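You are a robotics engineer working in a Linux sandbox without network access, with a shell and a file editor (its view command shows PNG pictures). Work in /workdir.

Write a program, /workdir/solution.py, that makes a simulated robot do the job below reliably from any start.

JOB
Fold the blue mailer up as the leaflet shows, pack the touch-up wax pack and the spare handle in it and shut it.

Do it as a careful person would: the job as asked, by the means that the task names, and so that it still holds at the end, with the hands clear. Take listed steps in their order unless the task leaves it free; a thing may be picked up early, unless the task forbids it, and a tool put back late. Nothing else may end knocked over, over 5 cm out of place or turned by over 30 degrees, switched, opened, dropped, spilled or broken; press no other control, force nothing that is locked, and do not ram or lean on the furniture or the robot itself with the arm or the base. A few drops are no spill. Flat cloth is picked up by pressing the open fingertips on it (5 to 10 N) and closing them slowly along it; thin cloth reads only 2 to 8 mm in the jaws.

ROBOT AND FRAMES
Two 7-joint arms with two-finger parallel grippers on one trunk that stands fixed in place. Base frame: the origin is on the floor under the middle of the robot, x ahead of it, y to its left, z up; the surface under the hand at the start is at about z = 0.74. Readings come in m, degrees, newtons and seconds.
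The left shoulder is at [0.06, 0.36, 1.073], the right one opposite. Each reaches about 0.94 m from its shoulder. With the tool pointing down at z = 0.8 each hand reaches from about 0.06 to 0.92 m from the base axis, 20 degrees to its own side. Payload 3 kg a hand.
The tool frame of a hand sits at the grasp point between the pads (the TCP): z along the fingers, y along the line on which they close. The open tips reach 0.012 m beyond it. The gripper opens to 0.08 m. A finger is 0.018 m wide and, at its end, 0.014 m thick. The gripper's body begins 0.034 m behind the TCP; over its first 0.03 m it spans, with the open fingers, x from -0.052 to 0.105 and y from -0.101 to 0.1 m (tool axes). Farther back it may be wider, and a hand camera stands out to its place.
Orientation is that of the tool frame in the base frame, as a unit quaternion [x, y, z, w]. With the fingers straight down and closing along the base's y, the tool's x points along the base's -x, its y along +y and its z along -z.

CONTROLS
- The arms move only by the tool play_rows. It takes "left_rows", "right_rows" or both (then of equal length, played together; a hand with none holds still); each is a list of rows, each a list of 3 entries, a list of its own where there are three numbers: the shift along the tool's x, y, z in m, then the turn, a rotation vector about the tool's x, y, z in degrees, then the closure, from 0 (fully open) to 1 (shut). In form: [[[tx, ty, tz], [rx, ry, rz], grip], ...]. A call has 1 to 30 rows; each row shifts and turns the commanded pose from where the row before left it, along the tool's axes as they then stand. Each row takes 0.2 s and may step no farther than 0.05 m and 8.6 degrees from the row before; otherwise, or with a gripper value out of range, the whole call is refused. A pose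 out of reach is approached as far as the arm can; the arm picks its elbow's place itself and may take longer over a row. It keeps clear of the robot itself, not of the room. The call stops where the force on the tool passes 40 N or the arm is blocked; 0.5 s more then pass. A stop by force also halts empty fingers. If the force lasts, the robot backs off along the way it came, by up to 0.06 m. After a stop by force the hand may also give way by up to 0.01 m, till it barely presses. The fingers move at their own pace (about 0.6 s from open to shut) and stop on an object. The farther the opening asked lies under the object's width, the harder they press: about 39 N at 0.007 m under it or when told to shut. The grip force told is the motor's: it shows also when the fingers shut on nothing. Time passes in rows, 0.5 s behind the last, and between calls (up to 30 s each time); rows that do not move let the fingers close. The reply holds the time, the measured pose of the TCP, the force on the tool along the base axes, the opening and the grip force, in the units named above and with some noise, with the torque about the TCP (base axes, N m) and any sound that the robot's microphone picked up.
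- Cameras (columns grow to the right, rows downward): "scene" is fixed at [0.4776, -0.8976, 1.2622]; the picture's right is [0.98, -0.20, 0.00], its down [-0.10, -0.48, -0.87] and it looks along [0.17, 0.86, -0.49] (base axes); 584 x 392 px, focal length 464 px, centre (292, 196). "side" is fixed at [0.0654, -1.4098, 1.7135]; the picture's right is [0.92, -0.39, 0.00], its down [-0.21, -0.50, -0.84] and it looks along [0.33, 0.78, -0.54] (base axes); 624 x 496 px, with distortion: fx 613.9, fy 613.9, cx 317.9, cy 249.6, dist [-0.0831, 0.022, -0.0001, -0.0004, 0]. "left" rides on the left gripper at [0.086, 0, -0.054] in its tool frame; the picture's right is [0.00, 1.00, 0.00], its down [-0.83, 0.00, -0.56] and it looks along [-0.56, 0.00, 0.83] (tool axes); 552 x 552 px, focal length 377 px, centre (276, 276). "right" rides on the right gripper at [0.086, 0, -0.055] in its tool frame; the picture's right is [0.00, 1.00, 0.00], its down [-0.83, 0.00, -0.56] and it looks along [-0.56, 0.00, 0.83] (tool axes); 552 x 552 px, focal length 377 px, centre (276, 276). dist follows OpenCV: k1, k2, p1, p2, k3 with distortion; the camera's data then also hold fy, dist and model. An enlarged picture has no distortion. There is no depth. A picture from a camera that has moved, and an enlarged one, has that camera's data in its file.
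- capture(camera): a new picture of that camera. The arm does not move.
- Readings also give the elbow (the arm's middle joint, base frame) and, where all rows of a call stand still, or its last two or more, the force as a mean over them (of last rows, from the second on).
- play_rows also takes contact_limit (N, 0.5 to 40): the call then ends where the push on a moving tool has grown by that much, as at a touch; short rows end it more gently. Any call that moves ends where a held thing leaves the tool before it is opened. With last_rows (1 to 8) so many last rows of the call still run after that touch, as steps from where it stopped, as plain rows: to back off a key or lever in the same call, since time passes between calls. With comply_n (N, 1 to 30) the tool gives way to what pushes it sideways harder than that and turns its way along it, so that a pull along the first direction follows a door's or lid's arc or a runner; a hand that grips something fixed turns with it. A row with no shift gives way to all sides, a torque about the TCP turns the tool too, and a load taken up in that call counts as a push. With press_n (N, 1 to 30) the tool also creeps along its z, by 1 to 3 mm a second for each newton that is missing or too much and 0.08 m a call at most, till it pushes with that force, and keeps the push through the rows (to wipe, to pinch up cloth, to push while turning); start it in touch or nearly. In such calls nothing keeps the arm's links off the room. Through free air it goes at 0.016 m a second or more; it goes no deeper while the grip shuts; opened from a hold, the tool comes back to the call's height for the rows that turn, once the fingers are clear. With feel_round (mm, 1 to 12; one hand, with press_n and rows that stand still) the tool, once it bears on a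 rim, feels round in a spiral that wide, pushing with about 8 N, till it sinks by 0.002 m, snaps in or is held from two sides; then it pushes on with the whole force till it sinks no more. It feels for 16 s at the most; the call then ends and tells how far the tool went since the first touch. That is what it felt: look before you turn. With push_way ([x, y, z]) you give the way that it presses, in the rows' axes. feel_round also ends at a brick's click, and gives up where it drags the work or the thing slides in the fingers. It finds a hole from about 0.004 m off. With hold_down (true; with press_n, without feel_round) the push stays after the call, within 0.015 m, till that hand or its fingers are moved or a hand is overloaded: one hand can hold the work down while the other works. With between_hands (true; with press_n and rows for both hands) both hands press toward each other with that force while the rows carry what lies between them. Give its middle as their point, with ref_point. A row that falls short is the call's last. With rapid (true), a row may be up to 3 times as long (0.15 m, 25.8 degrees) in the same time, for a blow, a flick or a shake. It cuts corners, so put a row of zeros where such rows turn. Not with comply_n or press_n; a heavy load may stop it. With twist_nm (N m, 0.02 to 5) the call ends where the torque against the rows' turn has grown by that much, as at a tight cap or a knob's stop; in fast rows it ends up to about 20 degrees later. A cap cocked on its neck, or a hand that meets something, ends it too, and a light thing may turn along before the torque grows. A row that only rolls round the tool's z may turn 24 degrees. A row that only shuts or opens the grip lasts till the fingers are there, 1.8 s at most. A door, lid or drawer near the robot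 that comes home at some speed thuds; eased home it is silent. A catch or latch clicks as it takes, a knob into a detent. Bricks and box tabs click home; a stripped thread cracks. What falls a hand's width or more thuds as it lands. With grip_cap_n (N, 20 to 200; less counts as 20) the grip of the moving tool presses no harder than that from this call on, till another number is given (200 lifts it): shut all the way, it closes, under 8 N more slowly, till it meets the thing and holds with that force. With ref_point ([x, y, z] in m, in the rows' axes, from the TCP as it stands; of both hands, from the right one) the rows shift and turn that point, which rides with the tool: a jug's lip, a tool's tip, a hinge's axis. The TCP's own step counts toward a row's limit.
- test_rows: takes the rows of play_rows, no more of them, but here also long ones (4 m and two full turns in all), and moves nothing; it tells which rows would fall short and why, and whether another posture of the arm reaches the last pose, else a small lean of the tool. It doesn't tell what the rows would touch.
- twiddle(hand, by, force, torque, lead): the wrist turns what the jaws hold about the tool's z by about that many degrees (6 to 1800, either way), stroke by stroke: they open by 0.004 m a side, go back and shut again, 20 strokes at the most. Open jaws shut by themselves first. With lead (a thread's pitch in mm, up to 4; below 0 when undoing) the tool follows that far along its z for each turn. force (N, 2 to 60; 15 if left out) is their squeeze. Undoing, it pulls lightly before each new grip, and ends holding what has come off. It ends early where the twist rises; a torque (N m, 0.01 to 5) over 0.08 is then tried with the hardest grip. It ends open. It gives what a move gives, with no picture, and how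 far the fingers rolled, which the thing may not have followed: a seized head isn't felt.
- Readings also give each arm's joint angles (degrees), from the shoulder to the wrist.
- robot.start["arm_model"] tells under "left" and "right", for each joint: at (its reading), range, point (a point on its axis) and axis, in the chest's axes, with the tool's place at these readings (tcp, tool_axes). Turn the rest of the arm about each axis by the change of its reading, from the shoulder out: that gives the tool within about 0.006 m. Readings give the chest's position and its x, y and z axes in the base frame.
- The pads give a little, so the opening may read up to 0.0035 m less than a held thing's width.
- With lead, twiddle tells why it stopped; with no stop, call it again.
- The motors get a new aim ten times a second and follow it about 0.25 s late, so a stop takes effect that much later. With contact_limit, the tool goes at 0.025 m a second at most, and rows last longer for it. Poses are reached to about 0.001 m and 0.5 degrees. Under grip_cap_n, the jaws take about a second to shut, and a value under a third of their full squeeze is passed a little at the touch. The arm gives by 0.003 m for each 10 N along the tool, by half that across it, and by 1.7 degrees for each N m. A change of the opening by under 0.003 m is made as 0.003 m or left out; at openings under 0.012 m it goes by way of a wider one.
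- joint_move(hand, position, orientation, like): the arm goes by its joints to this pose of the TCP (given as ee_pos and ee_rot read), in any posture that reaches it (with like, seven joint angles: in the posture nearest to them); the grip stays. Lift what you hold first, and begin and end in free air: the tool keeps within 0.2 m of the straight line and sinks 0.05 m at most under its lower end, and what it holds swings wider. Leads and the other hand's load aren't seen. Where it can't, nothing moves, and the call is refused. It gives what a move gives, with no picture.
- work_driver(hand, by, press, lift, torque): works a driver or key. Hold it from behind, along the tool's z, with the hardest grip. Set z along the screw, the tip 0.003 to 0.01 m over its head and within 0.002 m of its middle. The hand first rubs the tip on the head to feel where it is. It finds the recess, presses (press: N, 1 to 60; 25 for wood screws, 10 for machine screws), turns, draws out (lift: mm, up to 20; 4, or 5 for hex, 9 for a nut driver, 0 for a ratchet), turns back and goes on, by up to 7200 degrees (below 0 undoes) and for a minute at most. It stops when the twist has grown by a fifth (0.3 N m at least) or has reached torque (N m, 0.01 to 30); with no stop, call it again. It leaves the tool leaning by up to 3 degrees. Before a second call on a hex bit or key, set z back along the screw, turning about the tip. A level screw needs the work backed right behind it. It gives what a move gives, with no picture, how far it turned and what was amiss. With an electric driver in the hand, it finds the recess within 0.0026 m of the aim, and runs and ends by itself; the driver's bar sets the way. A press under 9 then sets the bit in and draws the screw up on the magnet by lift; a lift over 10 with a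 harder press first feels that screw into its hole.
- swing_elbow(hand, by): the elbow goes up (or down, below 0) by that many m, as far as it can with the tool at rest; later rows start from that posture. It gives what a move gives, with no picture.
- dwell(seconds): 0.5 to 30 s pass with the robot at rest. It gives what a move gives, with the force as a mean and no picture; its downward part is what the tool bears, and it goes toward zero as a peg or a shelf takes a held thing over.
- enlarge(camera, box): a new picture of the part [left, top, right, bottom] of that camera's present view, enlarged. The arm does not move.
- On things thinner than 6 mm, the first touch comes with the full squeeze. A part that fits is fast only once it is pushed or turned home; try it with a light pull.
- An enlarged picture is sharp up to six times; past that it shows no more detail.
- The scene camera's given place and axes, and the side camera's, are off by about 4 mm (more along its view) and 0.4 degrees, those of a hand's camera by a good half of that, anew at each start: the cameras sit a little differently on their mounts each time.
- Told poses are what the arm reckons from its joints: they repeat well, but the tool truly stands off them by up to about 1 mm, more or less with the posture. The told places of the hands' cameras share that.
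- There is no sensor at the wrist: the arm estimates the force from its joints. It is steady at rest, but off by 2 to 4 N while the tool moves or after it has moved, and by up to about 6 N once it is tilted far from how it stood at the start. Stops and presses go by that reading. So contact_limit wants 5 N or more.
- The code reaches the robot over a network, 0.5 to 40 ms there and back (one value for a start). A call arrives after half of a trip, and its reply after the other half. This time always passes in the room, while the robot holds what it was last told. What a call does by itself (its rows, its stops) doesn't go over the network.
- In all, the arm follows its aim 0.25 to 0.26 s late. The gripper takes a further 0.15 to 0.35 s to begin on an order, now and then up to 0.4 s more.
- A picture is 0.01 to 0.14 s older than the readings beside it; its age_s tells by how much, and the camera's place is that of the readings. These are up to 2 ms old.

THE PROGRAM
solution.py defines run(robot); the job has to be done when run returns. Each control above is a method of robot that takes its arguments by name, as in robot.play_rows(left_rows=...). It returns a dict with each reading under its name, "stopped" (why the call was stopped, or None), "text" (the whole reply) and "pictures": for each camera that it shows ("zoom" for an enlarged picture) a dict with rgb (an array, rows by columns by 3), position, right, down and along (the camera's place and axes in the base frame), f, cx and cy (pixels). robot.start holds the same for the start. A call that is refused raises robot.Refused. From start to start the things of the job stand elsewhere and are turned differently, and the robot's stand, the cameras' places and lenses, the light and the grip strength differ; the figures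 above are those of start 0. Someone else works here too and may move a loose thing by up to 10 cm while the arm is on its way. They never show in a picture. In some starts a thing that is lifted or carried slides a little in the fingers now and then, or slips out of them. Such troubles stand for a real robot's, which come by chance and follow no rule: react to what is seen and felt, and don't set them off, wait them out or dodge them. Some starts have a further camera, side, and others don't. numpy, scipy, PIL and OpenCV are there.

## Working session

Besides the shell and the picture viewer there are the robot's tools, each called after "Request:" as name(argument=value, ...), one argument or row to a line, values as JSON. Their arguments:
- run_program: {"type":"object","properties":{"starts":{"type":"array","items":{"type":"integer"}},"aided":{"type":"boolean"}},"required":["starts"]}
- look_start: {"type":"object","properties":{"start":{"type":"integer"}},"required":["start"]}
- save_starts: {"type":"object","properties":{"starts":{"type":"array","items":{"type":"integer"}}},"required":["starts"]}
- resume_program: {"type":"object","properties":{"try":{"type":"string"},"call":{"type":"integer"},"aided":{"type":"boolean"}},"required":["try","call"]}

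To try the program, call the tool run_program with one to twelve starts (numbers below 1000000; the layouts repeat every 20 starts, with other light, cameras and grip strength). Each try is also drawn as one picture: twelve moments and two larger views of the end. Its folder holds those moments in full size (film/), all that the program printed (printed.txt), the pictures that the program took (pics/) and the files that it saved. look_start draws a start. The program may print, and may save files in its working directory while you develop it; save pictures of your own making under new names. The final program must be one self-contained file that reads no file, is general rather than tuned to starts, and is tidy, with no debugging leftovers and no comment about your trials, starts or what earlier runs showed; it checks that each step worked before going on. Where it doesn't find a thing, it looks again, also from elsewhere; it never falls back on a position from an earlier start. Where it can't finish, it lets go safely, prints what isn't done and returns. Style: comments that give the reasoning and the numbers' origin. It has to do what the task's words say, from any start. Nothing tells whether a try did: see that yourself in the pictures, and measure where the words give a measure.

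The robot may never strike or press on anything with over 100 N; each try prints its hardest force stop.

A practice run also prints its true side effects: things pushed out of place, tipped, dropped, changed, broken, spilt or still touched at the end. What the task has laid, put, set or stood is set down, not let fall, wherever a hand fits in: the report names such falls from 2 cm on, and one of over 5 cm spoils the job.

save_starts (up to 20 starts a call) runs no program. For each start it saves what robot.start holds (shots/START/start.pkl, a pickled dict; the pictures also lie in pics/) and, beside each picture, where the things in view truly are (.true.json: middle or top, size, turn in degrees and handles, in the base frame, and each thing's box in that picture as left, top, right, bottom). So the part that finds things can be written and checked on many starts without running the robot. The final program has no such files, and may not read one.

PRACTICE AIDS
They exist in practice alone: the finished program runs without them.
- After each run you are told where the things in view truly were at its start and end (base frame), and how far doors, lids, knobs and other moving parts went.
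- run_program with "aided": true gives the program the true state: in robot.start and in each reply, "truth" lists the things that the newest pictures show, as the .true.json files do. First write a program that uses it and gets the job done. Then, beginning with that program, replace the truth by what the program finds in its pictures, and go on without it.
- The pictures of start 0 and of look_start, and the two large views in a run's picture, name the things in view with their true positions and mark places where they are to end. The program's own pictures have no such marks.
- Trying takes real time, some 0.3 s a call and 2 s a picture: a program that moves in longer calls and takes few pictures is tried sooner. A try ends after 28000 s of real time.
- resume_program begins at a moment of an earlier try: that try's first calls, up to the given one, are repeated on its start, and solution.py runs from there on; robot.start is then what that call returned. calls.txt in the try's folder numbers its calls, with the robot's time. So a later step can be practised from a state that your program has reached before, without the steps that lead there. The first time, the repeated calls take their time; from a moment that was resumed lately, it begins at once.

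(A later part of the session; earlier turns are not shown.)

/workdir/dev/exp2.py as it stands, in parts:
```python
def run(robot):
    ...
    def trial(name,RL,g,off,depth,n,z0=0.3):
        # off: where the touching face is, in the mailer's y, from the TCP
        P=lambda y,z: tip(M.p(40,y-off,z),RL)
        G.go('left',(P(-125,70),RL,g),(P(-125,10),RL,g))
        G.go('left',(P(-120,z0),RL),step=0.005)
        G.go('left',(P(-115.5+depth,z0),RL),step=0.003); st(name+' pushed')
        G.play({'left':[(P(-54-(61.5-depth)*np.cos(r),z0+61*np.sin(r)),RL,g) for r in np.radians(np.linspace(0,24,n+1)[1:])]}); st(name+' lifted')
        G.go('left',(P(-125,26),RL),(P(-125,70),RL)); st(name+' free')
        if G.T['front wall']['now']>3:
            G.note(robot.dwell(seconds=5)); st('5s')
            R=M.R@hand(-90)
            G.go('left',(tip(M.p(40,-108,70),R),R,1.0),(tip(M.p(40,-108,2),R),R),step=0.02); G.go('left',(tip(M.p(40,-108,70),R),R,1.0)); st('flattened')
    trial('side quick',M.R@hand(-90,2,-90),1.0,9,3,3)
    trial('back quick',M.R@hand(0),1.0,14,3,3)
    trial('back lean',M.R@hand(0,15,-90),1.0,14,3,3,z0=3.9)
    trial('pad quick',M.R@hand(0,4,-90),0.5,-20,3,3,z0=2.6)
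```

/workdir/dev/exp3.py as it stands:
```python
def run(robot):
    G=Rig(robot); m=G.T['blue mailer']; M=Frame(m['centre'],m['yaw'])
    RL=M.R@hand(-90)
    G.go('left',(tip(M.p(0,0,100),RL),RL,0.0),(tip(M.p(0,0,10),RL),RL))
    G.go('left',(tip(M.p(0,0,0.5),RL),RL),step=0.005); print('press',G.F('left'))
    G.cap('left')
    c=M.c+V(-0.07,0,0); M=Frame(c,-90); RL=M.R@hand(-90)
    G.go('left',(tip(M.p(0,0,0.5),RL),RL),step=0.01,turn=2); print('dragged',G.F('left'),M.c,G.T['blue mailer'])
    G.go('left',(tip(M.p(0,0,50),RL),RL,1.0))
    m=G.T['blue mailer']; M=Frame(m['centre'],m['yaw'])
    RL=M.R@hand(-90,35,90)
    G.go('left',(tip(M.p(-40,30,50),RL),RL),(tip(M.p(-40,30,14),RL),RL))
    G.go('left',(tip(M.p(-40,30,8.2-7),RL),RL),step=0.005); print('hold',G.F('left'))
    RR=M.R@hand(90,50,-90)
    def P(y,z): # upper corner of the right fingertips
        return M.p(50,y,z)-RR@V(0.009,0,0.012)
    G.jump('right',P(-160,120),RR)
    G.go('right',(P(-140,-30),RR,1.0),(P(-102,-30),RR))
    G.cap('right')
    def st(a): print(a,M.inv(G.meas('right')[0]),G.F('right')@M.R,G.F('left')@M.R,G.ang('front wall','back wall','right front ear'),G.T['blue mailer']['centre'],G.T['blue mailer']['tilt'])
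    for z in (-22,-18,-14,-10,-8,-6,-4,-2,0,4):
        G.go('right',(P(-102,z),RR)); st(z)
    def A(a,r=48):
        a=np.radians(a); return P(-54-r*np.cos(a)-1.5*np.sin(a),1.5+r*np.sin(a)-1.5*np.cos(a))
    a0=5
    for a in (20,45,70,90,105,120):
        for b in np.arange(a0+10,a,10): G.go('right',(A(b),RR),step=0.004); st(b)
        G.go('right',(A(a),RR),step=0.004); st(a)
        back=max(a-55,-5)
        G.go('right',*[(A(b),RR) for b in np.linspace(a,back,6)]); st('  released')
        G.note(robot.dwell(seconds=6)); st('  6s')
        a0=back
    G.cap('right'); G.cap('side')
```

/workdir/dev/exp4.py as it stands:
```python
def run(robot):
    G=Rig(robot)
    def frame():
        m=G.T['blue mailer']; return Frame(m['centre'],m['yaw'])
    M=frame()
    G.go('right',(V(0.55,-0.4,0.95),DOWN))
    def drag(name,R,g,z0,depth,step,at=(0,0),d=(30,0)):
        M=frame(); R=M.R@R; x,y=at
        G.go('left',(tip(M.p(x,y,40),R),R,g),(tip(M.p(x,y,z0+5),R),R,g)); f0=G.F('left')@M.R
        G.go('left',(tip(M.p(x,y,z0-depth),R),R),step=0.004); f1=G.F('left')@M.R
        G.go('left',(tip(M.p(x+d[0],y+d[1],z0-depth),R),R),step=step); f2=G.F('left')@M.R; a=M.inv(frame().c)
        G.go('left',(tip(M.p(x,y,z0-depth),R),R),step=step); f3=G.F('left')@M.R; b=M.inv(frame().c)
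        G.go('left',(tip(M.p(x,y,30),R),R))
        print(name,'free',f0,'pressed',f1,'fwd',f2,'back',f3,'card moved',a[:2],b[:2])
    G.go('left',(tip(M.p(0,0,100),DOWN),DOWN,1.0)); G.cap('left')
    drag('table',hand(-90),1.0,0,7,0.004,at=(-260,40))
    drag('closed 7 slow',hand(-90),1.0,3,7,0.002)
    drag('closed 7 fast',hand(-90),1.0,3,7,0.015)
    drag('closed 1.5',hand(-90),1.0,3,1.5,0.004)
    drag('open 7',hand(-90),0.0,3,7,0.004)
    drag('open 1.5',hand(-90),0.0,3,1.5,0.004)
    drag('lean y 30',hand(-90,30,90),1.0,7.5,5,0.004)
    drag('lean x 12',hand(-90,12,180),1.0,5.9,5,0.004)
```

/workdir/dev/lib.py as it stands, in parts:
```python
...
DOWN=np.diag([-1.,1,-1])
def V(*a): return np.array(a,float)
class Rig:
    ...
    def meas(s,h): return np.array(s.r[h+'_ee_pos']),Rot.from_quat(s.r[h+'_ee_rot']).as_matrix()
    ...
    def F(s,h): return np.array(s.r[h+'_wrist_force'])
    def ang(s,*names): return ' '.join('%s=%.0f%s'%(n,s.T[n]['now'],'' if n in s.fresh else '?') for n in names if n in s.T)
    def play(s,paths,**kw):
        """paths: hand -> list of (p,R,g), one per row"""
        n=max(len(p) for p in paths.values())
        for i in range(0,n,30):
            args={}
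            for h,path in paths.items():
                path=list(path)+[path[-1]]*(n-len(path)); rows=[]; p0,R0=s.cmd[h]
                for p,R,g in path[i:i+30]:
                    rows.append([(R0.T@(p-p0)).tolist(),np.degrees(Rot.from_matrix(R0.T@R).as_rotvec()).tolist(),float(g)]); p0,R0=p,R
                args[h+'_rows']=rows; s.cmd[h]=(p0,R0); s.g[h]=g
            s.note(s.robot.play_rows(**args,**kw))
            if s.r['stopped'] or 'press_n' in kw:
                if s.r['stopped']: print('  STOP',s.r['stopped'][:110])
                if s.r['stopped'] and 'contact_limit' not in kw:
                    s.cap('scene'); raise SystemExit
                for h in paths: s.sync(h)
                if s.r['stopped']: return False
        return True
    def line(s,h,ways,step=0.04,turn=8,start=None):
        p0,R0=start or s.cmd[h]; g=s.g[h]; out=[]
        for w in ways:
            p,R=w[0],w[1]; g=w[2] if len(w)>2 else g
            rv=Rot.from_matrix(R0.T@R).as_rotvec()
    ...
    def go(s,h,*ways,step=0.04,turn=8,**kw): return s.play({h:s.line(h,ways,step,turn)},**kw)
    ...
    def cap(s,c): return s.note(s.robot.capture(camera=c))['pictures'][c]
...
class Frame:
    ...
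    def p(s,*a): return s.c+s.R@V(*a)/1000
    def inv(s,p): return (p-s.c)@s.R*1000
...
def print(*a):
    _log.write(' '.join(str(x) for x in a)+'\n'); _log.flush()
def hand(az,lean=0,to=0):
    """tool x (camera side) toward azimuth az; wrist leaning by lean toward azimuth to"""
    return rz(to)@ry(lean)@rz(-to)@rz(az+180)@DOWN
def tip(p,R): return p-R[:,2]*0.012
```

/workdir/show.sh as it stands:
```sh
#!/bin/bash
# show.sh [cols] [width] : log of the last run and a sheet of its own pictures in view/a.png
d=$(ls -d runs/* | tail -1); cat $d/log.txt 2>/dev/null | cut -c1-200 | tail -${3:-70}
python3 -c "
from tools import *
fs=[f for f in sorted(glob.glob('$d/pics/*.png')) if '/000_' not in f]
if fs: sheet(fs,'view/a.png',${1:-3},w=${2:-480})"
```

Request:
run_program(
  starts=[17],
  aided=true,
)

```text
start 17: the program ran to its end; ended at 8 s after 7 calls; force stops 1, the hardest at 63 N; side effects: none; picture: runs/010_start17/film.png
truly, at the start (base frame, m): blue mailer middle [0.561, -0.113, 0.741], turned -79.0 degrees; touch-up wax pack middle [0.794, -0.278, 0.749], turned 121.0 degrees; blue mailer inside top [0.565, -0.112, 0.743], turned -79.0 degrees; spare handle middle [0.777, 0.221, 0.749], turned -84.0 degrees; blue mailer right inner wall middle [0.597, -0.301, 0.741], turned to 0.0 degrees (shut 90.0, open 0.0); blue mailer right wall top middle [0.591, -0.268, 0.741], turned to 0.0 degrees (shut 90.0, open 0.0); blue mailer right outer wall middle [0.585, -0.235, 0.741], turned to -0.0 degrees (shut 90.0, open 0.0); blue mailer right back ear middle [0.664, -0.209, 0.741], turned to 0.0 degrees (shut 90.0, open 0.0); blue mailer right front ear middle [0.501, -0.241, 0.741], turned to -0.0 degrees (shut 90.0,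 open 0.0); blue mailer right lid wing middle [0.746, -0.184, 0.741], turned to 0.0 degrees (shut 90.0, open 0.0); blue mailer back wall middle [0.644, -0.097, 0.741], turned to -0.0 degrees (shut 90.0, open 0.0); blue mailer front wall middle [0.479, -0.129, 0.741], turned to 0.0 degrees (shut 90.0, open 0.0); blue mailer lid middle [0.726, -0.082, 0.741], turned to -0.0 degrees (shut 90.0, open 0.0); blue mailer left inner wall middle [0.525, 0.074, 0.741], turned to 0.0 degrees (shut 90.0, open 0.0); blue mailer left wall top middle [0.532, 0.042, 0.741], turned to 0.0 degrees (shut 90.0, open 0.0); blue mailer left back ear middle [0.621, 0.014, 0.741], turned to 0.0 degrees (shut 90.0, open 0.0)
truly, at the end (base frame, m): blue mailer middle [0.561, -0.113, 0.741], turned -79.0 degrees; touch-up wax pack middle [0.794, -0.278, 0.749], turned 121.0 degrees; blue mailer inside top [0.565, -0.112, 0.743], turned -79.0 degrees; spare handle middle [0.777, 0.221, 0.749], turned -84.0 degrees; blue mailer left inner wall middle [0.525, 0.074, 0.741], turned to 0.0 degrees (shut 90.0, open 0.0); blue mailer left wall top middle [0.532, 0.042, 0.741], turned to 0.0 degrees (shut 90.0, open 0.0); blue mailer left outer wall middle [0.538, 0.009, 0.741], turned to -0.0 degrees (shut 90.0, open 0.0); blue mailer left back ear middle [0.621, 0.014, 0.741], turned to 0.0 degrees (shut 90.0, open 0.0); blue mailer left front ear middle [0.458, -0.017, 0.741], turned to -0.0 degrees (shut 90.0, open 0.0); blue mailer left lid wing middle [0.706, 0.021, 0.741], turned to 0.0 degrees (shut 90.0, open 0.0); blue mailer right inner wall middle [0.597, -0.301, 0.741], turned to 0.0 degrees (shut 90.0, open 0.0); blue mailer right wall top middle [0.591, -0.268, 0.741], turned to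 0.0 degrees (shut 90.0, open 0.0); blue mailer back wall middle [0.644, -0.097, 0.741], turned to -0.0 degrees (shut 90.0, open 0.0); blue mailer right front ear middle [0.501, -0.241, 0.741], turned to -0.0 degrees (shut 90.0, open 0.0); blue mailer right outer wall middle [0.585, -0.235, 0.741], turned to -0.0 degrees (shut 90.0, open 0.0); blue mailer front wall middle [0.479, -0.129, 0.741], turned to 0.0 degrees (shut 90.0, open 0.0)
truly, parts that move: blue mailer right inner wall turns from 90 (shut) to 0 (open) degrees: 0 at the start, 0 to 0 on the way, 0 at the end; blue mailer right wall top turns from 90 (shut) to 0 (open) degrees: 0 at the start, 0 to 0 on the way, 0 at the end; blue mailer right outer wall turns from 90 (shut) to 0 (open) degrees: -0 at the start, -0 to -0 on the way, -0 at the end; blue mailer right back ear turns from 90 (shut) to 0 (open) degrees: 0 at the start, 0 to 0 on the way, 0 at the end; blue mailer right front ear turns from 90 (shut) to 0 (open) degrees: -0 at the start, -0 to -0 on the way, -0 at the end; blue mailer right lid wing turns from 90 (shut) to 0 (open) degrees: 0 at the start, 0 to 0 on the way, 0 at the end; blue mailer back wall turns from 90 (shut) to 0 (open) degrees: -0 at the start, -0 to -0 on the way, -0 at the end; blue mailer front wall turns from 90 (shut) to 0 (open) degrees: 0 at the start, 0 to 0 on the way, 0 at the end
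```

```bash
cd /workdir; ./show.sh 4 400
```

```text
  STOP stopped in row 4 (left hand): the force on the tool passed its limit at 63 N (the readings are from after the 
```

```bash
cd /workdir; sed -i "/drag('table'/d; s/1.0,3,7,/1.0,3,4,/; s/0.0,3,7,/0.0,3,4,/; s/7.5,5,/7.5,4,/; s/5.9,5,/5.9,4,/" dev/exp4.py; cat dev/lib.py dev/exp4.py > solution.py
```

```text
(no output)
```

Request:
run_program(
  starts=[17],
  aided=true,
)

```text
start 17: the program ran to its end; ended at 31 s after 22 calls; force stops 1, the hardest at 40 N; side effects: none; picture: runs/011_start17/film.png
truly, at the start (base frame, m): blue mailer middle [0.561, -0.113, 0.741], turned -79.0 degrees; touch-up wax pack middle [0.794, -0.278, 0.749], turned 121.0 degrees; blue mailer inside top [0.565, -0.112, 0.743], turned -79.0 degrees; spare handle middle [0.777, 0.221, 0.749], turned -84.0 degrees; blue mailer right inner wall middle [0.597, -0.301, 0.741], turned to 0.0 degrees (shut 90.0, open 0.0); blue mailer right wall top middle [0.591, -0.268, 0.741], turned to 0.0 degrees (shut 90.0, open 0.0); blue mailer right outer wall middle [0.585, -0.235, 0.741], turned to -0.0 degrees (shut 90.0, open 0.0); blue mailer right back ear middle [0.664, -0.209, 0.741], turned to 0.0 degrees (shut 90.0, open 0.0); blue mailer right front ear middle [0.501, -0.241, 0.741], turned to -0.0 degrees (shut 90.0, open 0.0); blue mailer right lid wing middle [0.746, -0.184, 0.741], turned to 0.0 degrees (shut 90.0, open 0.0); blue mailer back wall middle [0.644, -0.097, 0.741], turned to -0.0 degrees (shut 90.0, open 0.0); blue mailer front wall middle [0.479, -0.129, 0.741], turned to 0.0 degrees (shut 90.0, open 0.0); blue mailer lid middle [0.726, -0.082, 0.741], turned to -0.0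 degrees (shut 90.0, open 0.0); blue mailer left inner wall middle [0.525, 0.074, 0.741], turned to 0.0 degrees (shut 90.0, open 0.0); blue mailer left wall top middle [0.532, 0.042, 0.741], turned to 0.0 degrees (shut 90.0, open 0.0); blue mailer left back ear middle [0.621, 0.014, 0.741], turned to 0.0 degrees (shut 90.0, open 0.0)
truly, at the end (base frame, m): blue mailer middle [0.561, -0.107, 0.741], turned -80.0 degrees; touch-up wax pack middle [0.794, -0.278, 0.749], turned 121.0 degrees; blue mailer inside top [0.565, -0.106, 0.743], turned -80.0 degrees; spare handle middle [0.777, 0.221, 0.749], turned -84.0 degrees; blue mailer back wall middle [0.644, -0.092, 0.741], turned to -0.0 degrees (shut 90.0, open 0.0); blue mailer front wall middle [0.478, -0.121, 0.742], turned to 0.0 degrees (shut 90.0, open 0.0); blue mailer right outer wall middle [0.582, -0.229, 0.742], turned to 0.0 degrees (shut 90.0, open 0.0); blue mailer right back ear middle [0.662, -0.204, 0.742], turned to 0.0 degrees (shut 90.0, open 0.0); blue mailer right front ear middle [0.498, -0.233, 0.742], turned to 0.0 degrees (shut 90.0, open 0.0); blue mailer left outer wall middle [0.54, 0.016, 0.742], turned to 0.0 degrees (shut 90.0, open 0.0); blue mailer right wall top middle [0.587, -0.262, 0.742], turned to 0.0 degrees (shut 90.0, open 0.0); blue mailer left back ear middle [0.623, 0.02, 0.742], turned to 0.0 degrees (shut 90.0, open 0.0); blue mailer left front ear middle [0.459, -0.009, 0.742], turned to 0.0 degrees (shut 90.0, open 0.0); blue mailer lid middle [0.726, -0.078, 0.741], turned to 0.0 degrees (shut 90.0, open 0.0); blue mailer left wall top middle [0.534, 0.049, 0.742], turned to -0.0 degrees (shut 90.0, open 0.0); blue mailer right inner wall middle [0.593, -0.295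, 0.742], turned to 0.0 degrees (shut 90.0, open 0.0)
truly, parts that move: blue mailer right inner wall turns from 90 (shut) to 0 (open) degrees: 0 at the start, 0 to 0 on the way, 0 at the end; blue mailer right wall top turns from 90 (shut) to 0 (open) degrees: 0 at the start, 0 to 0 on the way, 0 at the end; blue mailer right outer wall turns from 90 (shut) to 0 (open) degrees: -0 at the start, -0 to -0 on the way, 0 at the end; blue mailer right back ear turns from 90 (shut) to 0 (open) degrees: 0 at the start, 0 to 0 on the way, 0 at the end; blue mailer right front ear turns from 90 (shut) to 0 (open) degrees: -0 at the start, -0 to -0 on the way, 0 at the end; blue mailer right lid wing turns from 90 (shut) to 0 (open) degrees: 0 at the start, 0 to 0 on the way, 0 at the end; blue mailer back wall turns from 90 (shut) to 0 (open) degrees: -0 at the start, -0 to -0 on the way, -0 at the end; blue mailer front wall turns from 90 (shut) to 0 (open) degrees: 0 at the start, 0 to 0 on the way, 0 at the end
```

```bash
cd /workdir; ./show.sh 4 400
```

```text
closed 7 slow free [-0.4 -1.   1.8] pressed [-2.6 -1.6  8.8] fwd [-4.3  0.2  6.9] back [ 3.2 -0.8  7.5] card moved [22.7  1.7] [-2.   0.4]
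closed 7 fast free [-0.8 -1.9  0.3] pressed [-2.8 -2.2  6.5] fwd [-4.3 -1.4 10.6] back [ 3.  -0.1  5.8] card moved [20.6  1.1] [-4.9  1. ]
closed 1.5 free [-0.4 -1.6  0. ] pressed [-0.9 -1.7  4.9] fwd [-3.6  0.5  7.5] back [ 2.6 -1.2  6.8] card moved [17.4  1. ] [-6.1  0.1]
  STOP stopped in row 7 (left hand): the force on the tool passed its limit at 40 N (the readings are from after the 
```

```bash
cd /workdir; python3 - <<'EOF'
s=open('dev/exp3.py').read()
a=s.index("    RL=M.R@hand(-90)\n"); b=s.index("    m=G.T['blue mailer']; M=Frame(m['centre'],m['yaw'])\n    RL=M.R@hand(-90,35,90)")
s=s[:a]+"""    G.go('right',(V(0.45,-0.45,0.98),DOWN))
    RL=M.R@hand(-90)
    G.go('left',(tip(M.p(0,295,150),RL),RL,0.0),(tip(M.p(0,295,10),RL),RL))
    G.go('left',(tip(M.p(0,295,0.8),RL),RL),step=0.005)
    G.go('left',(tip(M.p(0,282,0.8),RL),RL),step=0.005)
    M=Frame(V(0.505,-0.09),-90); RL=M.R@hand(-90)
    G.go('left',(tip(M.p(0,283,0.8),RL),RL),step=0.006,turn=2); print('pushed',G.F('left'),G.T['blue mailer'])
    G.go('left',(tip(M.p(0,290,50),RL),RL,1.0))
"""+s[b:]
s=s.replace("for b in np.arange(a0+10,a,10): G.go('right',(A(b),RR),step=0.004); st(b)","G.go('right',*[(A(b),RR) for b in np.arange(a0+5,a-4,5)]); st(a-5)")
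s=s.replace("(-22,-18,-14,-10,-8,-6,-4,-2,0,4)","(-20,-14,-10,-6,-3,0,4)")
open('dev/exp3.py','w').write(s)
EOF
cat dev/lib.py dev/exp3.py > solution.py
```

```text
(no output)
```

Request:
run_program(
  starts=[17],
  aided=true,
)

```text
start 17: the program ran to its end; ended at 20 s after 11 calls; force stops 1, the hardest at 54 N; side effects: none; picture: runs/012_start17/film.png
truly, at the start (base frame, m): blue mailer middle [0.561, -0.113, 0.741], turned -79.0 degrees; touch-up wax pack middle [0.794, -0.278, 0.749], turned 121.0 degrees; blue mailer inside top [0.565, -0.112, 0.743], turned -79.0 degrees; spare handle middle [0.777, 0.221, 0.749], turned -84.0 degrees; blue mailer right inner wall middle [0.597, -0.301, 0.741], turned to 0.0 degrees (shut 90.0, open 0.0); blue mailer right wall top middle [0.591, -0.268, 0.741], turned to 0.0 degrees (shut 90.0, open 0.0); blue mailer right outer wall middle [0.585, -0.235, 0.741], turned to -0.0 degrees (shut 90.0, open 0.0); blue mailer right back ear middle [0.664, -0.209, 0.741], turned to 0.0 degrees (shut 90.0, open 0.0); blue mailer right front ear middle [0.501, -0.241, 0.741], turned to -0.0 degrees (shut 90.0, open 0.0); blue mailer right lid wing middle [0.746, -0.184, 0.741], turned to 0.0 degrees (shut 90.0, open 0.0); blue mailer back wall middle [0.644, -0.097, 0.741], turned to -0.0 degrees (shut 90.0, open 0.0); blue mailer front wall middle [0.479, -0.129, 0.741], turned to 0.0 degrees (shut 90.0, open 0.0); blue mailer lid middle [0.726, -0.082, 0.741], turned to -0.0 degrees (shut 90.0, open 0.0); blue mailer left inner wall middle [0.525, 0.074, 0.741], turned to 0.0 degrees (shut 90.0, open 0.0); blue mailer left wall top middle [0.532, 0.042, 0.741], turned to 0.0 degrees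 (shut 90.0, open 0.0); blue mailer left back ear middle [0.621, 0.014, 0.741], turned to 0.0 degrees (shut 90.0, open 0.0)
truly, at the end (base frame, m): blue mailer middle [0.561, -0.113, 0.741], turned -79.0 degrees; touch-up wax pack middle [0.794, -0.278, 0.749], turned 121.0 degrees; blue mailer inside top [0.565, -0.112, 0.743], turned -79.0 degrees; spare handle middle [0.777, 0.221, 0.749], turned -84.0 degrees; blue mailer front wall middle [0.479, -0.129, 0.741], turned to 0.0 degrees (shut 90.0, open 0.0); blue mailer right front ear middle [0.501, -0.241, 0.741], turned to -0.0 degrees (shut 90.0, open 0.0); blue mailer right outer wall middle [0.585, -0.235, 0.741], turned to -0.0 degrees (shut 90.0, open 0.0); blue mailer left front ear middle [0.458, -0.017, 0.741], turned to -0.0 degrees (shut 90.0, open 0.0); blue mailer right wall top middle [0.591, -0.268, 0.741], turned to 0.0 degrees (shut 90.0, open 0.0); blue mailer left outer wall middle [0.538, 0.009, 0.741], turned to -0.0 degrees (shut 90.0, open 0.0); blue mailer left wall top middle [0.532, 0.042, 0.741], turned to 0.0 degrees (shut 90.0, open 0.0); blue mailer left inner wall middle [0.525, 0.074, 0.741], turned to 0.0 degrees (shut 90.0, open 0.0); blue mailer right inner wall middle [0.597, -0.301, 0.741], turned to 0.0 degrees (shut 90.0, open 0.0); blue mailer left back ear middle [0.621, 0.014, 0.741], turned to 0.0 degrees (shut 90.0, open 0.0); blue mailer back wall middle [0.644, -0.097, 0.741], turned to -0.0 degrees (shut 90.0, open 0.0); blue mailer right back ear middle [0.664, -0.209, 0.741], turned to 0.0 degrees (shut 90.0, open 0.0)
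truly, parts that move: blue mailer right inner wall turns from 90 (shut) to 0 (open) degrees: 0 at the start, 0 to 0 on the way, 0 at the end; blue mailer right wall top turns from 90 (shut) to 0 (open) degrees: 0 at the start, 0 to 0 on the way, 0 at the end; blue mailer right outer wall turns from 90 (shut) to 0 (open) degrees: -0 at the start, -0 to -0 on the way, -0 at the end; blue mailer right back ear turns from 90 (shut) to 0 (open) degrees: 0 at the start, 0 to 0 on the way, 0 at the end; blue mailer right front ear turns from 90 (shut) to 0 (open) degrees: -0 at the start, -0 to -0 on the way, -0 at the end; blue mailer right lid wing turns from 90 (shut) to 0 (open) degrees: 0 at the start, 0 to 0 on the way, 0 at the end; blue mailer back wall turns from 90 (shut) to 0 (open) degrees: -0 at the start, -0 to -0 on the way, -0 at the end; blue mailer front wall turns from 90 (shut) to 0 (open) degrees: 0 at the start, 0 to 0 on the way, 0 at the end
```

```bash
cd /workdir; ./show.sh 4 400
```

```text
pushed [-0.7 -0.2 -0.2] {'name': 'blue mailer', 'centre': [0.561, -0.113, 0.741], 'size': [0.186, 0.108, 0.003], 'yaw': -79.0, 'tilt': 0, 'foot_top_z': [0.74, 0.743]}
hold [-0.8 -0.6  2.6]
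  STOP stopped in row 5 (right hand): the force on the tool passed its limit at 54 N (the readings are from after the
```

```bash
cd /workdir; python3 - <<'EOF'
s=open('dev/lib.py').read()
s=s.replace("""                if s.r['stopped']: return False
""","""                if s.r['stopped']: return False
            for h in paths:
                e=np.linalg.norm(s.meas(h)[0]-s.cmd[h][0]); a=np.degrees(Rot.from_matrix(s.meas(h)[1].T@s.cmd[h][1]).magnitude())
                if e>0.012 or a>5:
                    print('  SHORT',h,round(e*1000),round(a),s.r[h+'_joint angles'],s.r['text'][:200]); s.cap('scene'); raise SystemExit
""")
open('dev/lib.py','w').write(s)
s=open('dev/exp3.py').read()
a=s.index("    G.go('right',(V(0.45"); b=s.index("    m=G.T['blue mailer']; M=Frame(m['centre'],m['yaw'])\n    RL=M.R@hand(-90,35,90)")
s=s[:a]+"""    R=M.R@hand(-90)
    def both(M,ys,step,g=1.0):
        R=M.R@hand(-90)
        G.play({h:G.line(h,[(tip(M.p(x,y,z),R),R,g) for y,z in ys],step) for h,x in(('left',-180),('right',180))})
    both(M,[(70,150)],0.04); both(M,[(70,10)],0.04); both(M,[(70,0.8),(62,0.8)],0.005)
    M=Frame(V(0.505,-0.11),-90); both(M,[(59,0.8)],0.006); print('pushed',G.F('left'),G.T['blue mailer'])
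    both(M,[(70,10),(70,100)],0.03)
    G.go('right',(V(0.45,-0.4,0.95),DOWN))
"""+s[b:]
open('dev/exp3.py','w').write(s)
EOF
cat dev/lib.py dev/exp3.py > solution.py
```

```text
(no output)
```

Request:
run_program(
  starts=[17],
  aided=true,
)

```text
start 17: the program ran to its end; ended at 96 s after 44 calls; force stops 0; side effects: spares box is still touched; spares box front is still touched; picture: runs/013_start17/film.png
truly, at the start (base frame, m): blue mailer middle [0.561, -0.113, 0.741], turned -79.0 degrees; touch-up wax pack middle [0.794, -0.278, 0.749], turned 121.0 degrees; blue mailer inside top [0.565, -0.112, 0.743], turned -79.0 degrees; spare handle middle [0.777, 0.221, 0.749], turned -84.0 degrees; blue mailer right inner wall middle [0.597, -0.301, 0.741], turned to 0.0 degrees (shut 90.0, open 0.0); blue mailer right wall top middle [0.591, -0.268, 0.741], turned to 0.0 degrees (shut 90.0, open 0.0); blue mailer right outer wall middle [0.585, -0.235, 0.741], turned to -0.0 degrees (shut 90.0, open 0.0); blue mailer right back ear middle [0.664, -0.209, 0.741], turned to 0.0 degrees (shut 90.0, open 0.0); blue mailer right front ear middle [0.501, -0.241, 0.741], turned to -0.0 degrees (shut 90.0, open 0.0); blue mailer right lid wing middle [0.746, -0.184, 0.741], turned to 0.0 degrees (shut 90.0, open 0.0); blue mailer back wall middle [0.644, -0.097, 0.741], turned to -0.0 degrees (shut 90.0, open 0.0); blue mailer front wall middle [0.479, -0.129, 0.741], turned to 0.0 degrees (shut 90.0, open 0.0); blue mailer lid middle [0.726, -0.082, 0.741], turned to -0.0 degrees (shut 90.0, open 0.0); blue mailer left inner wall middle [0.525, 0.074, 0.741], turned to 0.0 degrees (shut 90.0, open 0.0); blue mailer left wall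 top middle [0.532, 0.042, 0.741], turned to 0.0 degrees (shut 90.0, open 0.0); blue mailer left back ear middle [0.621, 0.014, 0.741], turned to 0.0 degrees (shut 90.0, open 0.0)
truly, at the end (base frame, m): blue mailer middle [0.517, -0.115, 0.75], turned -82.0 degrees; touch-up wax pack middle [0.794, -0.278, 0.749], turned 121.0 degrees; blue mailer inside top [0.521, -0.114, 0.751], turned -82.0 degrees; spare handle middle [0.777, 0.221, 0.749], turned -84.0 degrees; blue mailer front wall middle [0.44, -0.126, 0.777], turned to 29.2 degrees (shut 90.0, open 0.0); blue mailer back wall middle [0.6, -0.103, 0.741], turned to 9.1 degrees (shut 90.0, open 0.0); blue mailer left back ear middle [0.582, 0.009, 0.742], turned to 1.0 degrees (shut 90.0, open 0.0); blue mailer right front ear middle [0.457, -0.238, 0.777], turned to 0.0 degrees (shut 90.0, open 0.0); blue mailer left outer wall middle [0.499, 0.008, 0.751], turned to 2.1 degrees (shut 90.0, open 0.0); blue mailer left wall top middle [0.495, 0.041, 0.752], turned to 0.0 degrees (shut 90.0, open 0.0); blue mailer left front ear middle [0.425, -0.013, 0.777], turned to 0.0 degrees (shut 90.0, open 0.0); blue mailer lid middle [0.682, -0.091, 0.742], turned to 0.2 degrees (shut 90.0, open 0.0); blue mailer left lid wing middle [0.667, 0.012, 0.742], turned to 0.7 degrees (shut 90.0, open 0.0); blue mailer right outer wall middle [0.534, -0.238, 0.751], turned to 1.7 degrees (shut 90.0, open 0.0); blue mailer left inner wall middle [0.49, 0.074, 0.754], turned to 0.0 degrees (shut 90.0, open 0.0); blue mailer right back ear middle [0.614, -0.216, 0.742], turned to 0.0 degrees (shut 90.0, open 0.0)
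truly, parts that move: blue mailer right inner wall turns from 90 (shut) to 0 (open) degrees: 0 at the start, 0 to 0 on the way, 0 at the end; blue mailer right wall top turns from 90 (shut) to 0 (open) degrees: 0 at the start, 0 to 0 on the way, -0 at the end; blue mailer right outer wall turns from 90 (shut) to 0 (open) degrees: -0 at the start, -0 to 1.7 on the way, 1.7 at the end; blue mailer right back ear turns from 90 (shut) to 0 (open) degrees: 0 at the start, 0 to 0 on the way, 0 at the end; blue mailer right front ear turns from 90 (shut) to 0 (open) degrees: -0 at the start, -0 to -0 on the way, 0 at the end; blue mailer right lid wing turns from 90 (shut) to 0 (open) degrees: 0 at the start, 0 to 0 on the way, 0 at the end; blue mailer back wall turns from 90 (shut) to 0 (open) degrees: -0 at the start, -0 to 19.6 on the way, 9.1 at the end; blue mailer front wall turns from 90 (shut) to 0 (open) degrees: 0 at the start, 0 to 40.7 on the way, 29.2 at the end
```

```bash
cd /workdir; ./show.sh 4 400
```

```text
pushed [-1.3  0.3  0. ] {'name': 'blue mailer', 'centre': [0.505, -0.109, 0.742], 'size': [0.186, 0.108, 0.003], 'yaw': -90.0, 'tilt': 0, 'foot_top_z': [0.74, 0.743]}
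hold [-5.4  3.3 15.2]
-20 [  50.  -116.3  -18.8] [ 1.3 -0.4 -1.9] [-1.3 -3.8 14.9] front wall=-0 back wall=0 right front ear=0 [0.506, -0.11, 0.741] 0
-14 [  49.7 -116.7  -12.2] [ 0.   1.9 -2.3] [-1.3 -3.7 14.7] front wall=-0 back wall=0 right front ear=0 [0.506, -0.11, 0.741] 0
-10 [  49.7 -117.2   -8.1] [-0.1  1.4 -1.4] [-1.4 -3.7 14.9] front wall=2 back wall=0 right front ear=0 [0.506, -0.11, 0.741] 0
-6 [  50.1 -116.6   -4.6] [ 0.6  2.8 -2.1] [-1.3 -3.4 14.6] front wall=4 back wall=0 right front ear=0 [0.506, -0.11, 0.742] 0
-3 [  49.9 -117.1   -1. ] [ 0.3  1.6 -2.4] [-1.2 -3.5 15.2] front wall=5 back wall=1 right front ear=0 [0.506, -0.11, 0.742] 1
0 [  49.8 -116.8    1.2] [ 0.3  0.6 -1.5] [-1.2 -2.9 14.9] front wall=5 back wall=2 right front ear=0 [0.506, -0.11, 0.743] 2
4 [  50.1 -116.6    5.5] [ 1.8  1.6 -1.9] [-1.5 -2.2 16.5] front wall=6 back wall=3 right front ear=0 [0.506, -0.11, 0.744] 3
15 [  49.6 -116.2   13.8] [ 1.5 -1.3 -2.3] [-1.5 -2.5 17.3] front wall=8 back wall=5 right front ear=0 [0.507, -0.11, 0.746] 5
20 [  49.7 -114.6   17.7] [ 0.5 -1.1 -2.6] [-1.6 -2.1 17.8] front wall=8 back wall=6 right front ear=0 [0.507, -0.11, 0.747] 6
  released [  49.3 -116.3   -2.1] [ 1.4  0.6 -2.8] [-0.7 -1.9 15. ] front wall=6 back wall=0 right front ear=0 [0.507, -0.111, 0.742] 0
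  6s [  49.2 -116.3   -2.1] [ 1.2  1.4 -2.8] [-0.7 -1.7 14.8] front wall=6 back wall=0 right front ear=0 [0.507, -0.111, 0.742] 0
40 [  49.8 -107.3   32.9] [ 0.3 -0.7 -3.6] [-1.1 -0.9 19.9] front wall=11 back wall=11 right front ear=0 [0.509, -0.111, 0.751] 11
45 [  50.  -105.5   36.3] [ 2.3 -2.9 -1.9] [-0.8 -0.5 20.2] front wall=12 back wall=12 right front ear=0 [0.51, -0.111, 0.752] 12
  released [  50.1 -116.1   -2.9] [-2.1  1.5 -3.2] [ 1.5  1.3 13.1] front wall=4 back wall=0 right front ear=0 [0.509, -0.112, 0.742] 0
  6s [  49.7 -116.5   -2.7] [-1.8  1.9 -3. ] [ 1.5  1.3 13.1] front wall=4 back wall=0 right front ear=0 [0.509, -0.112, 0.742] 0
65 [ 51.8 -93.7  46.5] [ 4.7 -6.4 -0.2] [ 1.7  3.7 16.3] front wall=32 back wall=9 right front ear=0 [0.512, -0.112, 0.75] 9
70 [ 50.2 -87.9  47.7] [-1.  -0.9 -2.4] [ 1.4  4.7 17.7] front wall=31 back wall=11 right front ear=0 [0.513, -0.112, 0.752] 11
  released [  50.  -115.4   13.9] [ 0.9  1.7 -1.2] [ 1.9  4.  13.3] front wall=17 back wall=0 right front ear=0 [0.511, -0.112, 0.742] 0
  6s [  50.1 -115.5   14.1] [ 1.7  1.  -1.2] [ 1.7  3.7 13.6] front wall=17 back wall=0 right front ear=0 [0.511, -0.112, 0.742] 0
85 [ 50.5 -75.4  50.9] [ 0.6 -1.8 -3.3] [-0.1  4.5 21.7] front wall=30 back wall=16 right front ear=0 [0.515, -0.113, 0.756] 16
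90 [ 49.6 -71.4  50.8] [ 1.5 -2.3 -3. ] [-0.3  4.7 21.9] front wall=28 back wall=17 right front ear=0 [0.515, -0.113, 0.758] 17
  released [  49.7 -108.8   29.3] [ 0.6  1.5 -1.3] [ 0.1  5.2 15. ] front wall=23 back wall=4 right front ear=0 [0.512, -0.112, 0.745] 3
  6s [  49.5 -108.7   29.5] [ 0.3  0.8 -1.5] [ 0.3  4.8 15.1] front wall=23 back wall=4 right front ear=0 [0.512, -0.112, 0.745] 4
100 [ 50.5 -64.8  50.9] [ 3.5 -7.9 -1.4] [-1.   6.1 22.3] front wall=28 back wall=19 right front ear=0 [0.517, -0.113, 0.759] 19
105 [ 50.8 -62.8  51.2] [  5.  -11.5  -1. ] [-0.6  7.5 22.1] front wall=29 back wall=20 right front ear=0 [0.518, -0.113, 0.76] 20
  released [  50.5 -100.1   38.8] [ 0.7  2.6 -2.2] [-0.3  5.4 17.2] front wall=25 back wall=7 right front ear=0 [0.514, -0.113, 0.748] 7
  6s [  50.5 -100.1   39. ] [ 1.1  1.9 -2.1] [-0.5  5.3 17.4] front wall=25 back wall=7 right front ear=0 [0.514, -0.113, 0.748] 7
115 [ 51.1 -57.4  48.9] [  9.7 -16.8   2.1] [-1.7 13.7 19.1] front wall=35 back wall=17 right front ear=0 [0.522, -0.113, 0.758] 17
120 [ 51.3 -54.1  47.3] [  9.5 -17.4   2.6] [-2.5 16.1 18.4] front wall=41 back wall=15 right front ear=0 [0.524, -0.113, 0.757] 15
  released [ 49.4 -90.4  46.5] [-1.3  0.8 -3. ] [-1.3  6.  17.3] front wall=29 back wall=9 right front ear=0 [0.517, -0.115, 0.75] 9
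  6s [ 49.5 -90.4  46.5] [-1.5  0.2 -2.7] [-1.1  5.6 18. ] front wall=29 back wall=9 right front ear=0 [0.517, -0.115, 0.75] 9
```

```bash
cd /workdir; sed -i "s/M.p(-40,30,/M.p(-45,-8,/g; s/for a in (20,45,70,90,105,120):/for a in (20,45,90,110,130):/; s/back=max(a-55,-5)/back=max(a-70,-5)/; s/(-20,-14,-10,-6,-3,0,4)/(-14,-6,0)/" dev/exp3.py; cat dev/lib.py dev/exp3.py > solution.py
```

```text
(no output)
```

Request:
run_program(
  starts=[17],
  aided=true,
)

```text
start 17: the program ran to its end; ended at 83 s after 36 calls; force stops 0; side effects: spares box is still touched; picture: runs/014_start17/film.png
truly, at the start (base frame, m): blue mailer middle [0.561, -0.113, 0.741], turned -79.0 degrees; touch-up wax pack middle [0.794, -0.278, 0.749], turned 121.0 degrees; blue mailer inside top [0.565, -0.112, 0.743], turned -79.0 degrees; spare handle middle [0.777, 0.221, 0.749], turned -84.0 degrees; blue mailer right inner wall middle [0.597, -0.301, 0.741], turned to 0.0 degrees (shut 90.0, open 0.0); blue mailer right wall top middle [0.591, -0.268, 0.741], turned to 0.0 degrees (shut 90.0, open 0.0); blue mailer right outer wall middle [0.585, -0.235, 0.741], turned to -0.0 degrees (shut 90.0, open 0.0); blue mailer right back ear middle [0.664, -0.209, 0.741], turned to 0.0 degrees (shut 90.0, open 0.0); blue mailer right front ear middle [0.501, -0.241, 0.741], turned to -0.0 degrees (shut 90.0, open 0.0); blue mailer right lid wing middle [0.746, -0.184, 0.741], turned to 0.0 degrees (shut 90.0, open 0.0); blue mailer back wall middle [0.644, -0.097, 0.741], turned to -0.0 degrees (shut 90.0, open 0.0); blue mailer front wall middle [0.479, -0.129, 0.741], turned to 0.0 degrees (shut 90.0, open 0.0); blue mailer lid middle [0.726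, -0.082, 0.741], turned to -0.0 degrees (shut 90.0, open 0.0); blue mailer left inner wall middle [0.525, 0.074, 0.741], turned to 0.0 degrees (shut 90.0, open 0.0); blue mailer left wall top middle [0.532, 0.042, 0.741], turned to 0.0 degrees (shut 90.0, open 0.0); blue mailer left back ear middle [0.621, 0.014, 0.741], turned to 0.0 degrees (shut 90.0, open 0.0)
truly, at the end (base frame, m): blue mailer middle [0.512, -0.111, 0.741], turned -85.0 degrees; touch-up wax pack middle [0.794, -0.278, 0.749], turned 121.0 degrees; blue mailer inside top [0.516, -0.11, 0.743], turned -85.0 degrees; spare handle middle [0.777, 0.221, 0.749], turned -84.0 degrees; blue mailer front wall middle [0.443, -0.117, 0.767], turned to 58.5 degrees (shut 90.0, open 0.0); blue mailer left outer wall middle [0.502, 0.013, 0.742], turned to 0.0 degrees (shut 90.0, open 0.0); blue mailer right front ear middle [0.453, -0.23, 0.766], turned to 0.0 degrees (shut 90.0, open 0.0); blue mailer left front ear middle [0.434, -0.003, 0.766], turned to 0.0 degrees (shut 90.0, open 0.0); blue mailer back wall middle [0.597, -0.104, 0.741], turned to 0.0 degrees (shut 90.0, open 0.0); blue mailer left back ear middle [0.585, 0.01, 0.742], turned to 0.0 degrees (shut 90.0, open 0.0); blue mailer left wall top middle [0.499, 0.047, 0.742], turned to -0.0 degrees (shut 90.0, open 0.0); blue mailer right outer wall middle [0.523, -0.234, 0.742], turned to 0.0 degrees (shut 90.0, open 0.0); blue mailer left inner wall middle [0.496, 0.08, 0.742], turned to 0.0 degrees (shut 90.0, open 0.0); blue mailer right wall top middle [0.526, -0.268, 0.742], turned to -0.0 degrees (shut 90.0, open 0.0); blue mailer lid middle [0.679, -0.096, 0.741], turned to -0.0 degrees (shut 90.0, open 0.0); blue mailer left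 lid wing middle [0.671, 0.008, 0.742], turned to 0.0 degrees (shut 90.0, open 0.0)
truly, parts that move: blue mailer right inner wall turns from 90 (shut) to 0 (open) degrees: 0 at the start, 0 to 0 on the way, 0 at the end; blue mailer right wall top turns from 90 (shut) to 0 (open) degrees: 0 at the start, 0 to 0 on the way, -0 at the end; blue mailer right outer wall turns from 90 (shut) to 0 (open) degrees: -0 at the start, -0 to -0 on the way, 0 at the end; blue mailer right back ear turns from 90 (shut) to 0 (open) degrees: 0 at the start, 0 to 0 on the way, 0 at the end; blue mailer right front ear turns from 90 (shut) to 0 (open) degrees: -0 at the start, -0 to -0 on the way, 0 at the end; blue mailer right lid wing turns from 90 (shut) to 0 (open) degrees: 0 at the start, 0 to 0 on the way, 0 at the end; blue mailer back wall turns from 90 (shut) to 0 (open) degrees: -0 at the start, -0 to -0 on the way, 0 at the end; blue mailer front wall turns from 90 (shut) to 0 (open) degrees: 0 at the start, 0 to 116.2 on the way, 58.5 at the end
```

```bash
cd /workdir; ./show.sh 4 400
```

```text
pushed [ 0.5  0.7 -0.1] {'name': 'blue mailer', 'centre': [0.504, -0.11, 0.742], 'size': [0.186, 0.108, 0.003], 'yaw': -90.0, 'tilt': 0, 'foot_top_z': [0.74, 0.743]}
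hold [-5.2  4.4 17.1]
-14 [  51.1 -117.5  -13.3] [-0.4  1.8 -0.4] [-4.1 -4.6 16.6] front wall=0 back wall=0 right front ear=0 [0.505, -0.11, 0.741] 0
-6 [  51.1 -117.2   -5.8] [ 1.1  1.6 -2.2] [-3.4 -3.8 16.2] front wall=3 back wall=0 right front ear=0 [0.505, -0.11, 0.741] 0
0 [  50.8 -117.4   -0.2] [ 0.6  0.6 -2.9] [-1.9 -3.3 16.5] front wall=8 back wall=0 right front ear=0 [0.505, -0.11, 0.741] 0
15 [  50.7 -116.2   12.3] [ 1.4 -0.3 -2.8] [-0.8 -2.1 15.8] front wall=18 back wall=0 right front ear=0 [0.506, -0.111, 0.741] 0
20 [  50.9 -114.7   16.2] [ 0.8  0.9 -3.8] [-0.5 -1.8 15.7] front wall=22 back wall=0 right front ear=0 [0.506, -0.111, 0.742] 0
  released [  50.7 -116.5   -3.4] [ 2.7  1.4 -0.5] [-0.  -1.5 15.4] front wall=7 back wall=-0 right front ear=0 [0.506, -0.111, 0.741] 0
  6s [  50.6 -116.7   -3.4] [ 2.7  1.5 -0.5] [-0.2 -1.3 15.4] front wall=7 back wall=-0 right front ear=0 [0.506, -0.111, 0.741] 0
40 [  50.7 -106.9   31.6] [ 1.2 -1.5 -4. ] [ 0.3 -0.7 15.1] front wall=37 back wall=0 right front ear=0 [0.507, -0.111, 0.741] 0
45 [  51.  -104.6   34.5] [ 2.4 -1.  -3.2] [ 0.7 -0.1 14.9] front wall=41 back wall=0 right front ear=0 [0.507, -0.111, 0.741] 0
  released [  50.8 -116.5   -3.2] [ 2.1  1.2 -0.3] [ 1.  -0.2 14.8] front wall=17 back wall=0 right front ear=0 [0.507, -0.111, 0.741] 0
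  6s [  50.7 -116.7   -3. ] [ 2.1  1.2 -0.3] [ 1.  -0.2 14.9] front wall=17 back wall=0 right front ear=0 [0.507, -0.111, 0.741] 0
85 [ 50.5 -75.7  50.3] [ 0.2 -0.7  0.2] [ 1.5  3.1 13.5] front wall=70 back wall=0 right front ear=0 [0.513, -0.111, 0.741] 0
90 [ 50.8 -71.5  51. ] [-0.  -3.4  3.2] [ 1.6  2.8 14. ] front wall=75 back wall=0 right front ear=0 [0.513, -0.111, 0.741] 0
  released [  51.2 -114.9   16.9] [ 0.2  3.1 -0.3] [ 1.3  2.7 13.3] front wall=36 back wall=-0 right front ear=0 [0.512, -0.111, 0.741] 0
  6s [  51.  -114.8   17.2] [ 0.2  3.1 -0.3] [ 0.9  2.6 13.7] front wall=36 back wall=-0 right front ear=0 [0.512, -0.111, 0.741] 0
105 [ 49.9 -58.5  50.7] [-1.7 -1.2  1.9] [ 1.   2.4 13.8] front wall=90 back wall=0 right front ear=0 [0.512, -0.111, 0.741] 0
110 [ 49.9 -54.7  49.2] [-0.7 -2.5  2.4] [ 1.   2.5 13.7] front wall=95 back wall=-0 right front ear=0 [0.512, -0.111, 0.741] 0
  released [  50.6 -106.5   32.6] [ 1.2  3.2 -0.2] [ 1.3  2.8 13.2] front wall=47 back wall=0 right front ear=0 [0.512, -0.111, 0.741] 0
  6s [  50.4 -106.7   32.5] [ 1.3  3.5 -0.7] [ 1.   2.5 13.7] front wall=47 back wall=-0 right front ear=0 [0.512, -0.111, 0.741] 0
125 [ 49.8 -43.5  44.4] [-3.1 -0.2  3.6] [ 1.1  2.6 13.6] front wall=110 back wall=0 right front ear=0 [0.512, -0.111, 0.741] 0
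130 [ 49.8 -39.5  42.1] [-1.2 -0.2  2.3] [ 0.8  2.1 14.3] front wall=116 back wall=0 right front ear=0 [0.512, -0.111, 0.741] 0
  released [ 51.2 -94.   44. ] [ 0.9  1.3 -2. ] [ 0.5  1.9 14.1] front wall=58 back wall=0 right front ear=0 [0.512, -0.111, 0.741] 0
  6s [ 51.  -93.9  44. ] [ 0.6  1.3 -1.9] [ 0.6  2.2 13.8] front wall=58 back wall=0 right front ear=0 [0.512, -0.111, 0.741] 0
```

```bash
cd /workdir
cat > dev/exp5.py <<'EOF'
def run(robot):
    G=Rig(robot); G.cap('right'); m=G.T['blue mailer']; M=Frame(m['centre'],m['yaw'])
    def st(a): print(a,M.inv(G.meas('right')[0]),G.F('right')@M.R,G.F('left')@M.R,G.ang('front wall','back wall'),G.T['blue mailer']['centre'],G.T['blue mailer']['yaw'],G.T['blue mailer']['tilt'])
    RL=M.R@hand(-90,35,90); G.g['left']=G.g['right']=1.0
    G.go('left',(G.cmd['left'][0]+V(0,0,0.02),RL),(tip(M.p(-45,22,20),RL),RL))
    G.go('left',(tip(M.p(-45,22,8.2-7),RL),RL),step=0.005)
    RR=M.R@hand(90,50,-90)
    def A(a,r=45):
        R=M.R@hand(90,np.clip(50-(a-100)*0.5,25,50),-90); t=np.radians(a)
        n=M.R@V(0,np.sin(t),np.cos(t))
        c=V(0.009*np.clip(n@R[:,0]*8,-1,1),0,0.012)
        return M.p(55,-54-r*np.cos(t)-1.5*np.sin(t),1.5+r*np.sin(t)-1.5*np.cos(t))-R@c,R
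    G.go('right',A(55))
    for a in (135,150,165,176):
        G.go('right',*[A(b) for b in np.arange(60,a+1,6)],A(a)); st(a)
        G.go('right',*[A(b) for b in np.arange(a,55,-8)]); st('  released')
        G.cap('right')
    R=M.R@hand(90,20,-90)
    G.go('right',(tip(M.p(55,-90,90),R),R),(tip(M.p(55,-25,90),R),R),(tip(M.p(55,-25,45),R),R))
    for a in (60,30):
        t=np.radians(a)
        G.go('right',(tip(M.p(55,-54-48*np.cos(t)+10,48*np.sin(t)+5),R),R),step=0.006); st('back %d'%a)
        G.go('right',(tip(M.p(55,-25,45),R),R),step=0.01); st('  released')
EOF
cat dev/lib.py dev/exp5.py > solution.py
```

```text
(no output)
```

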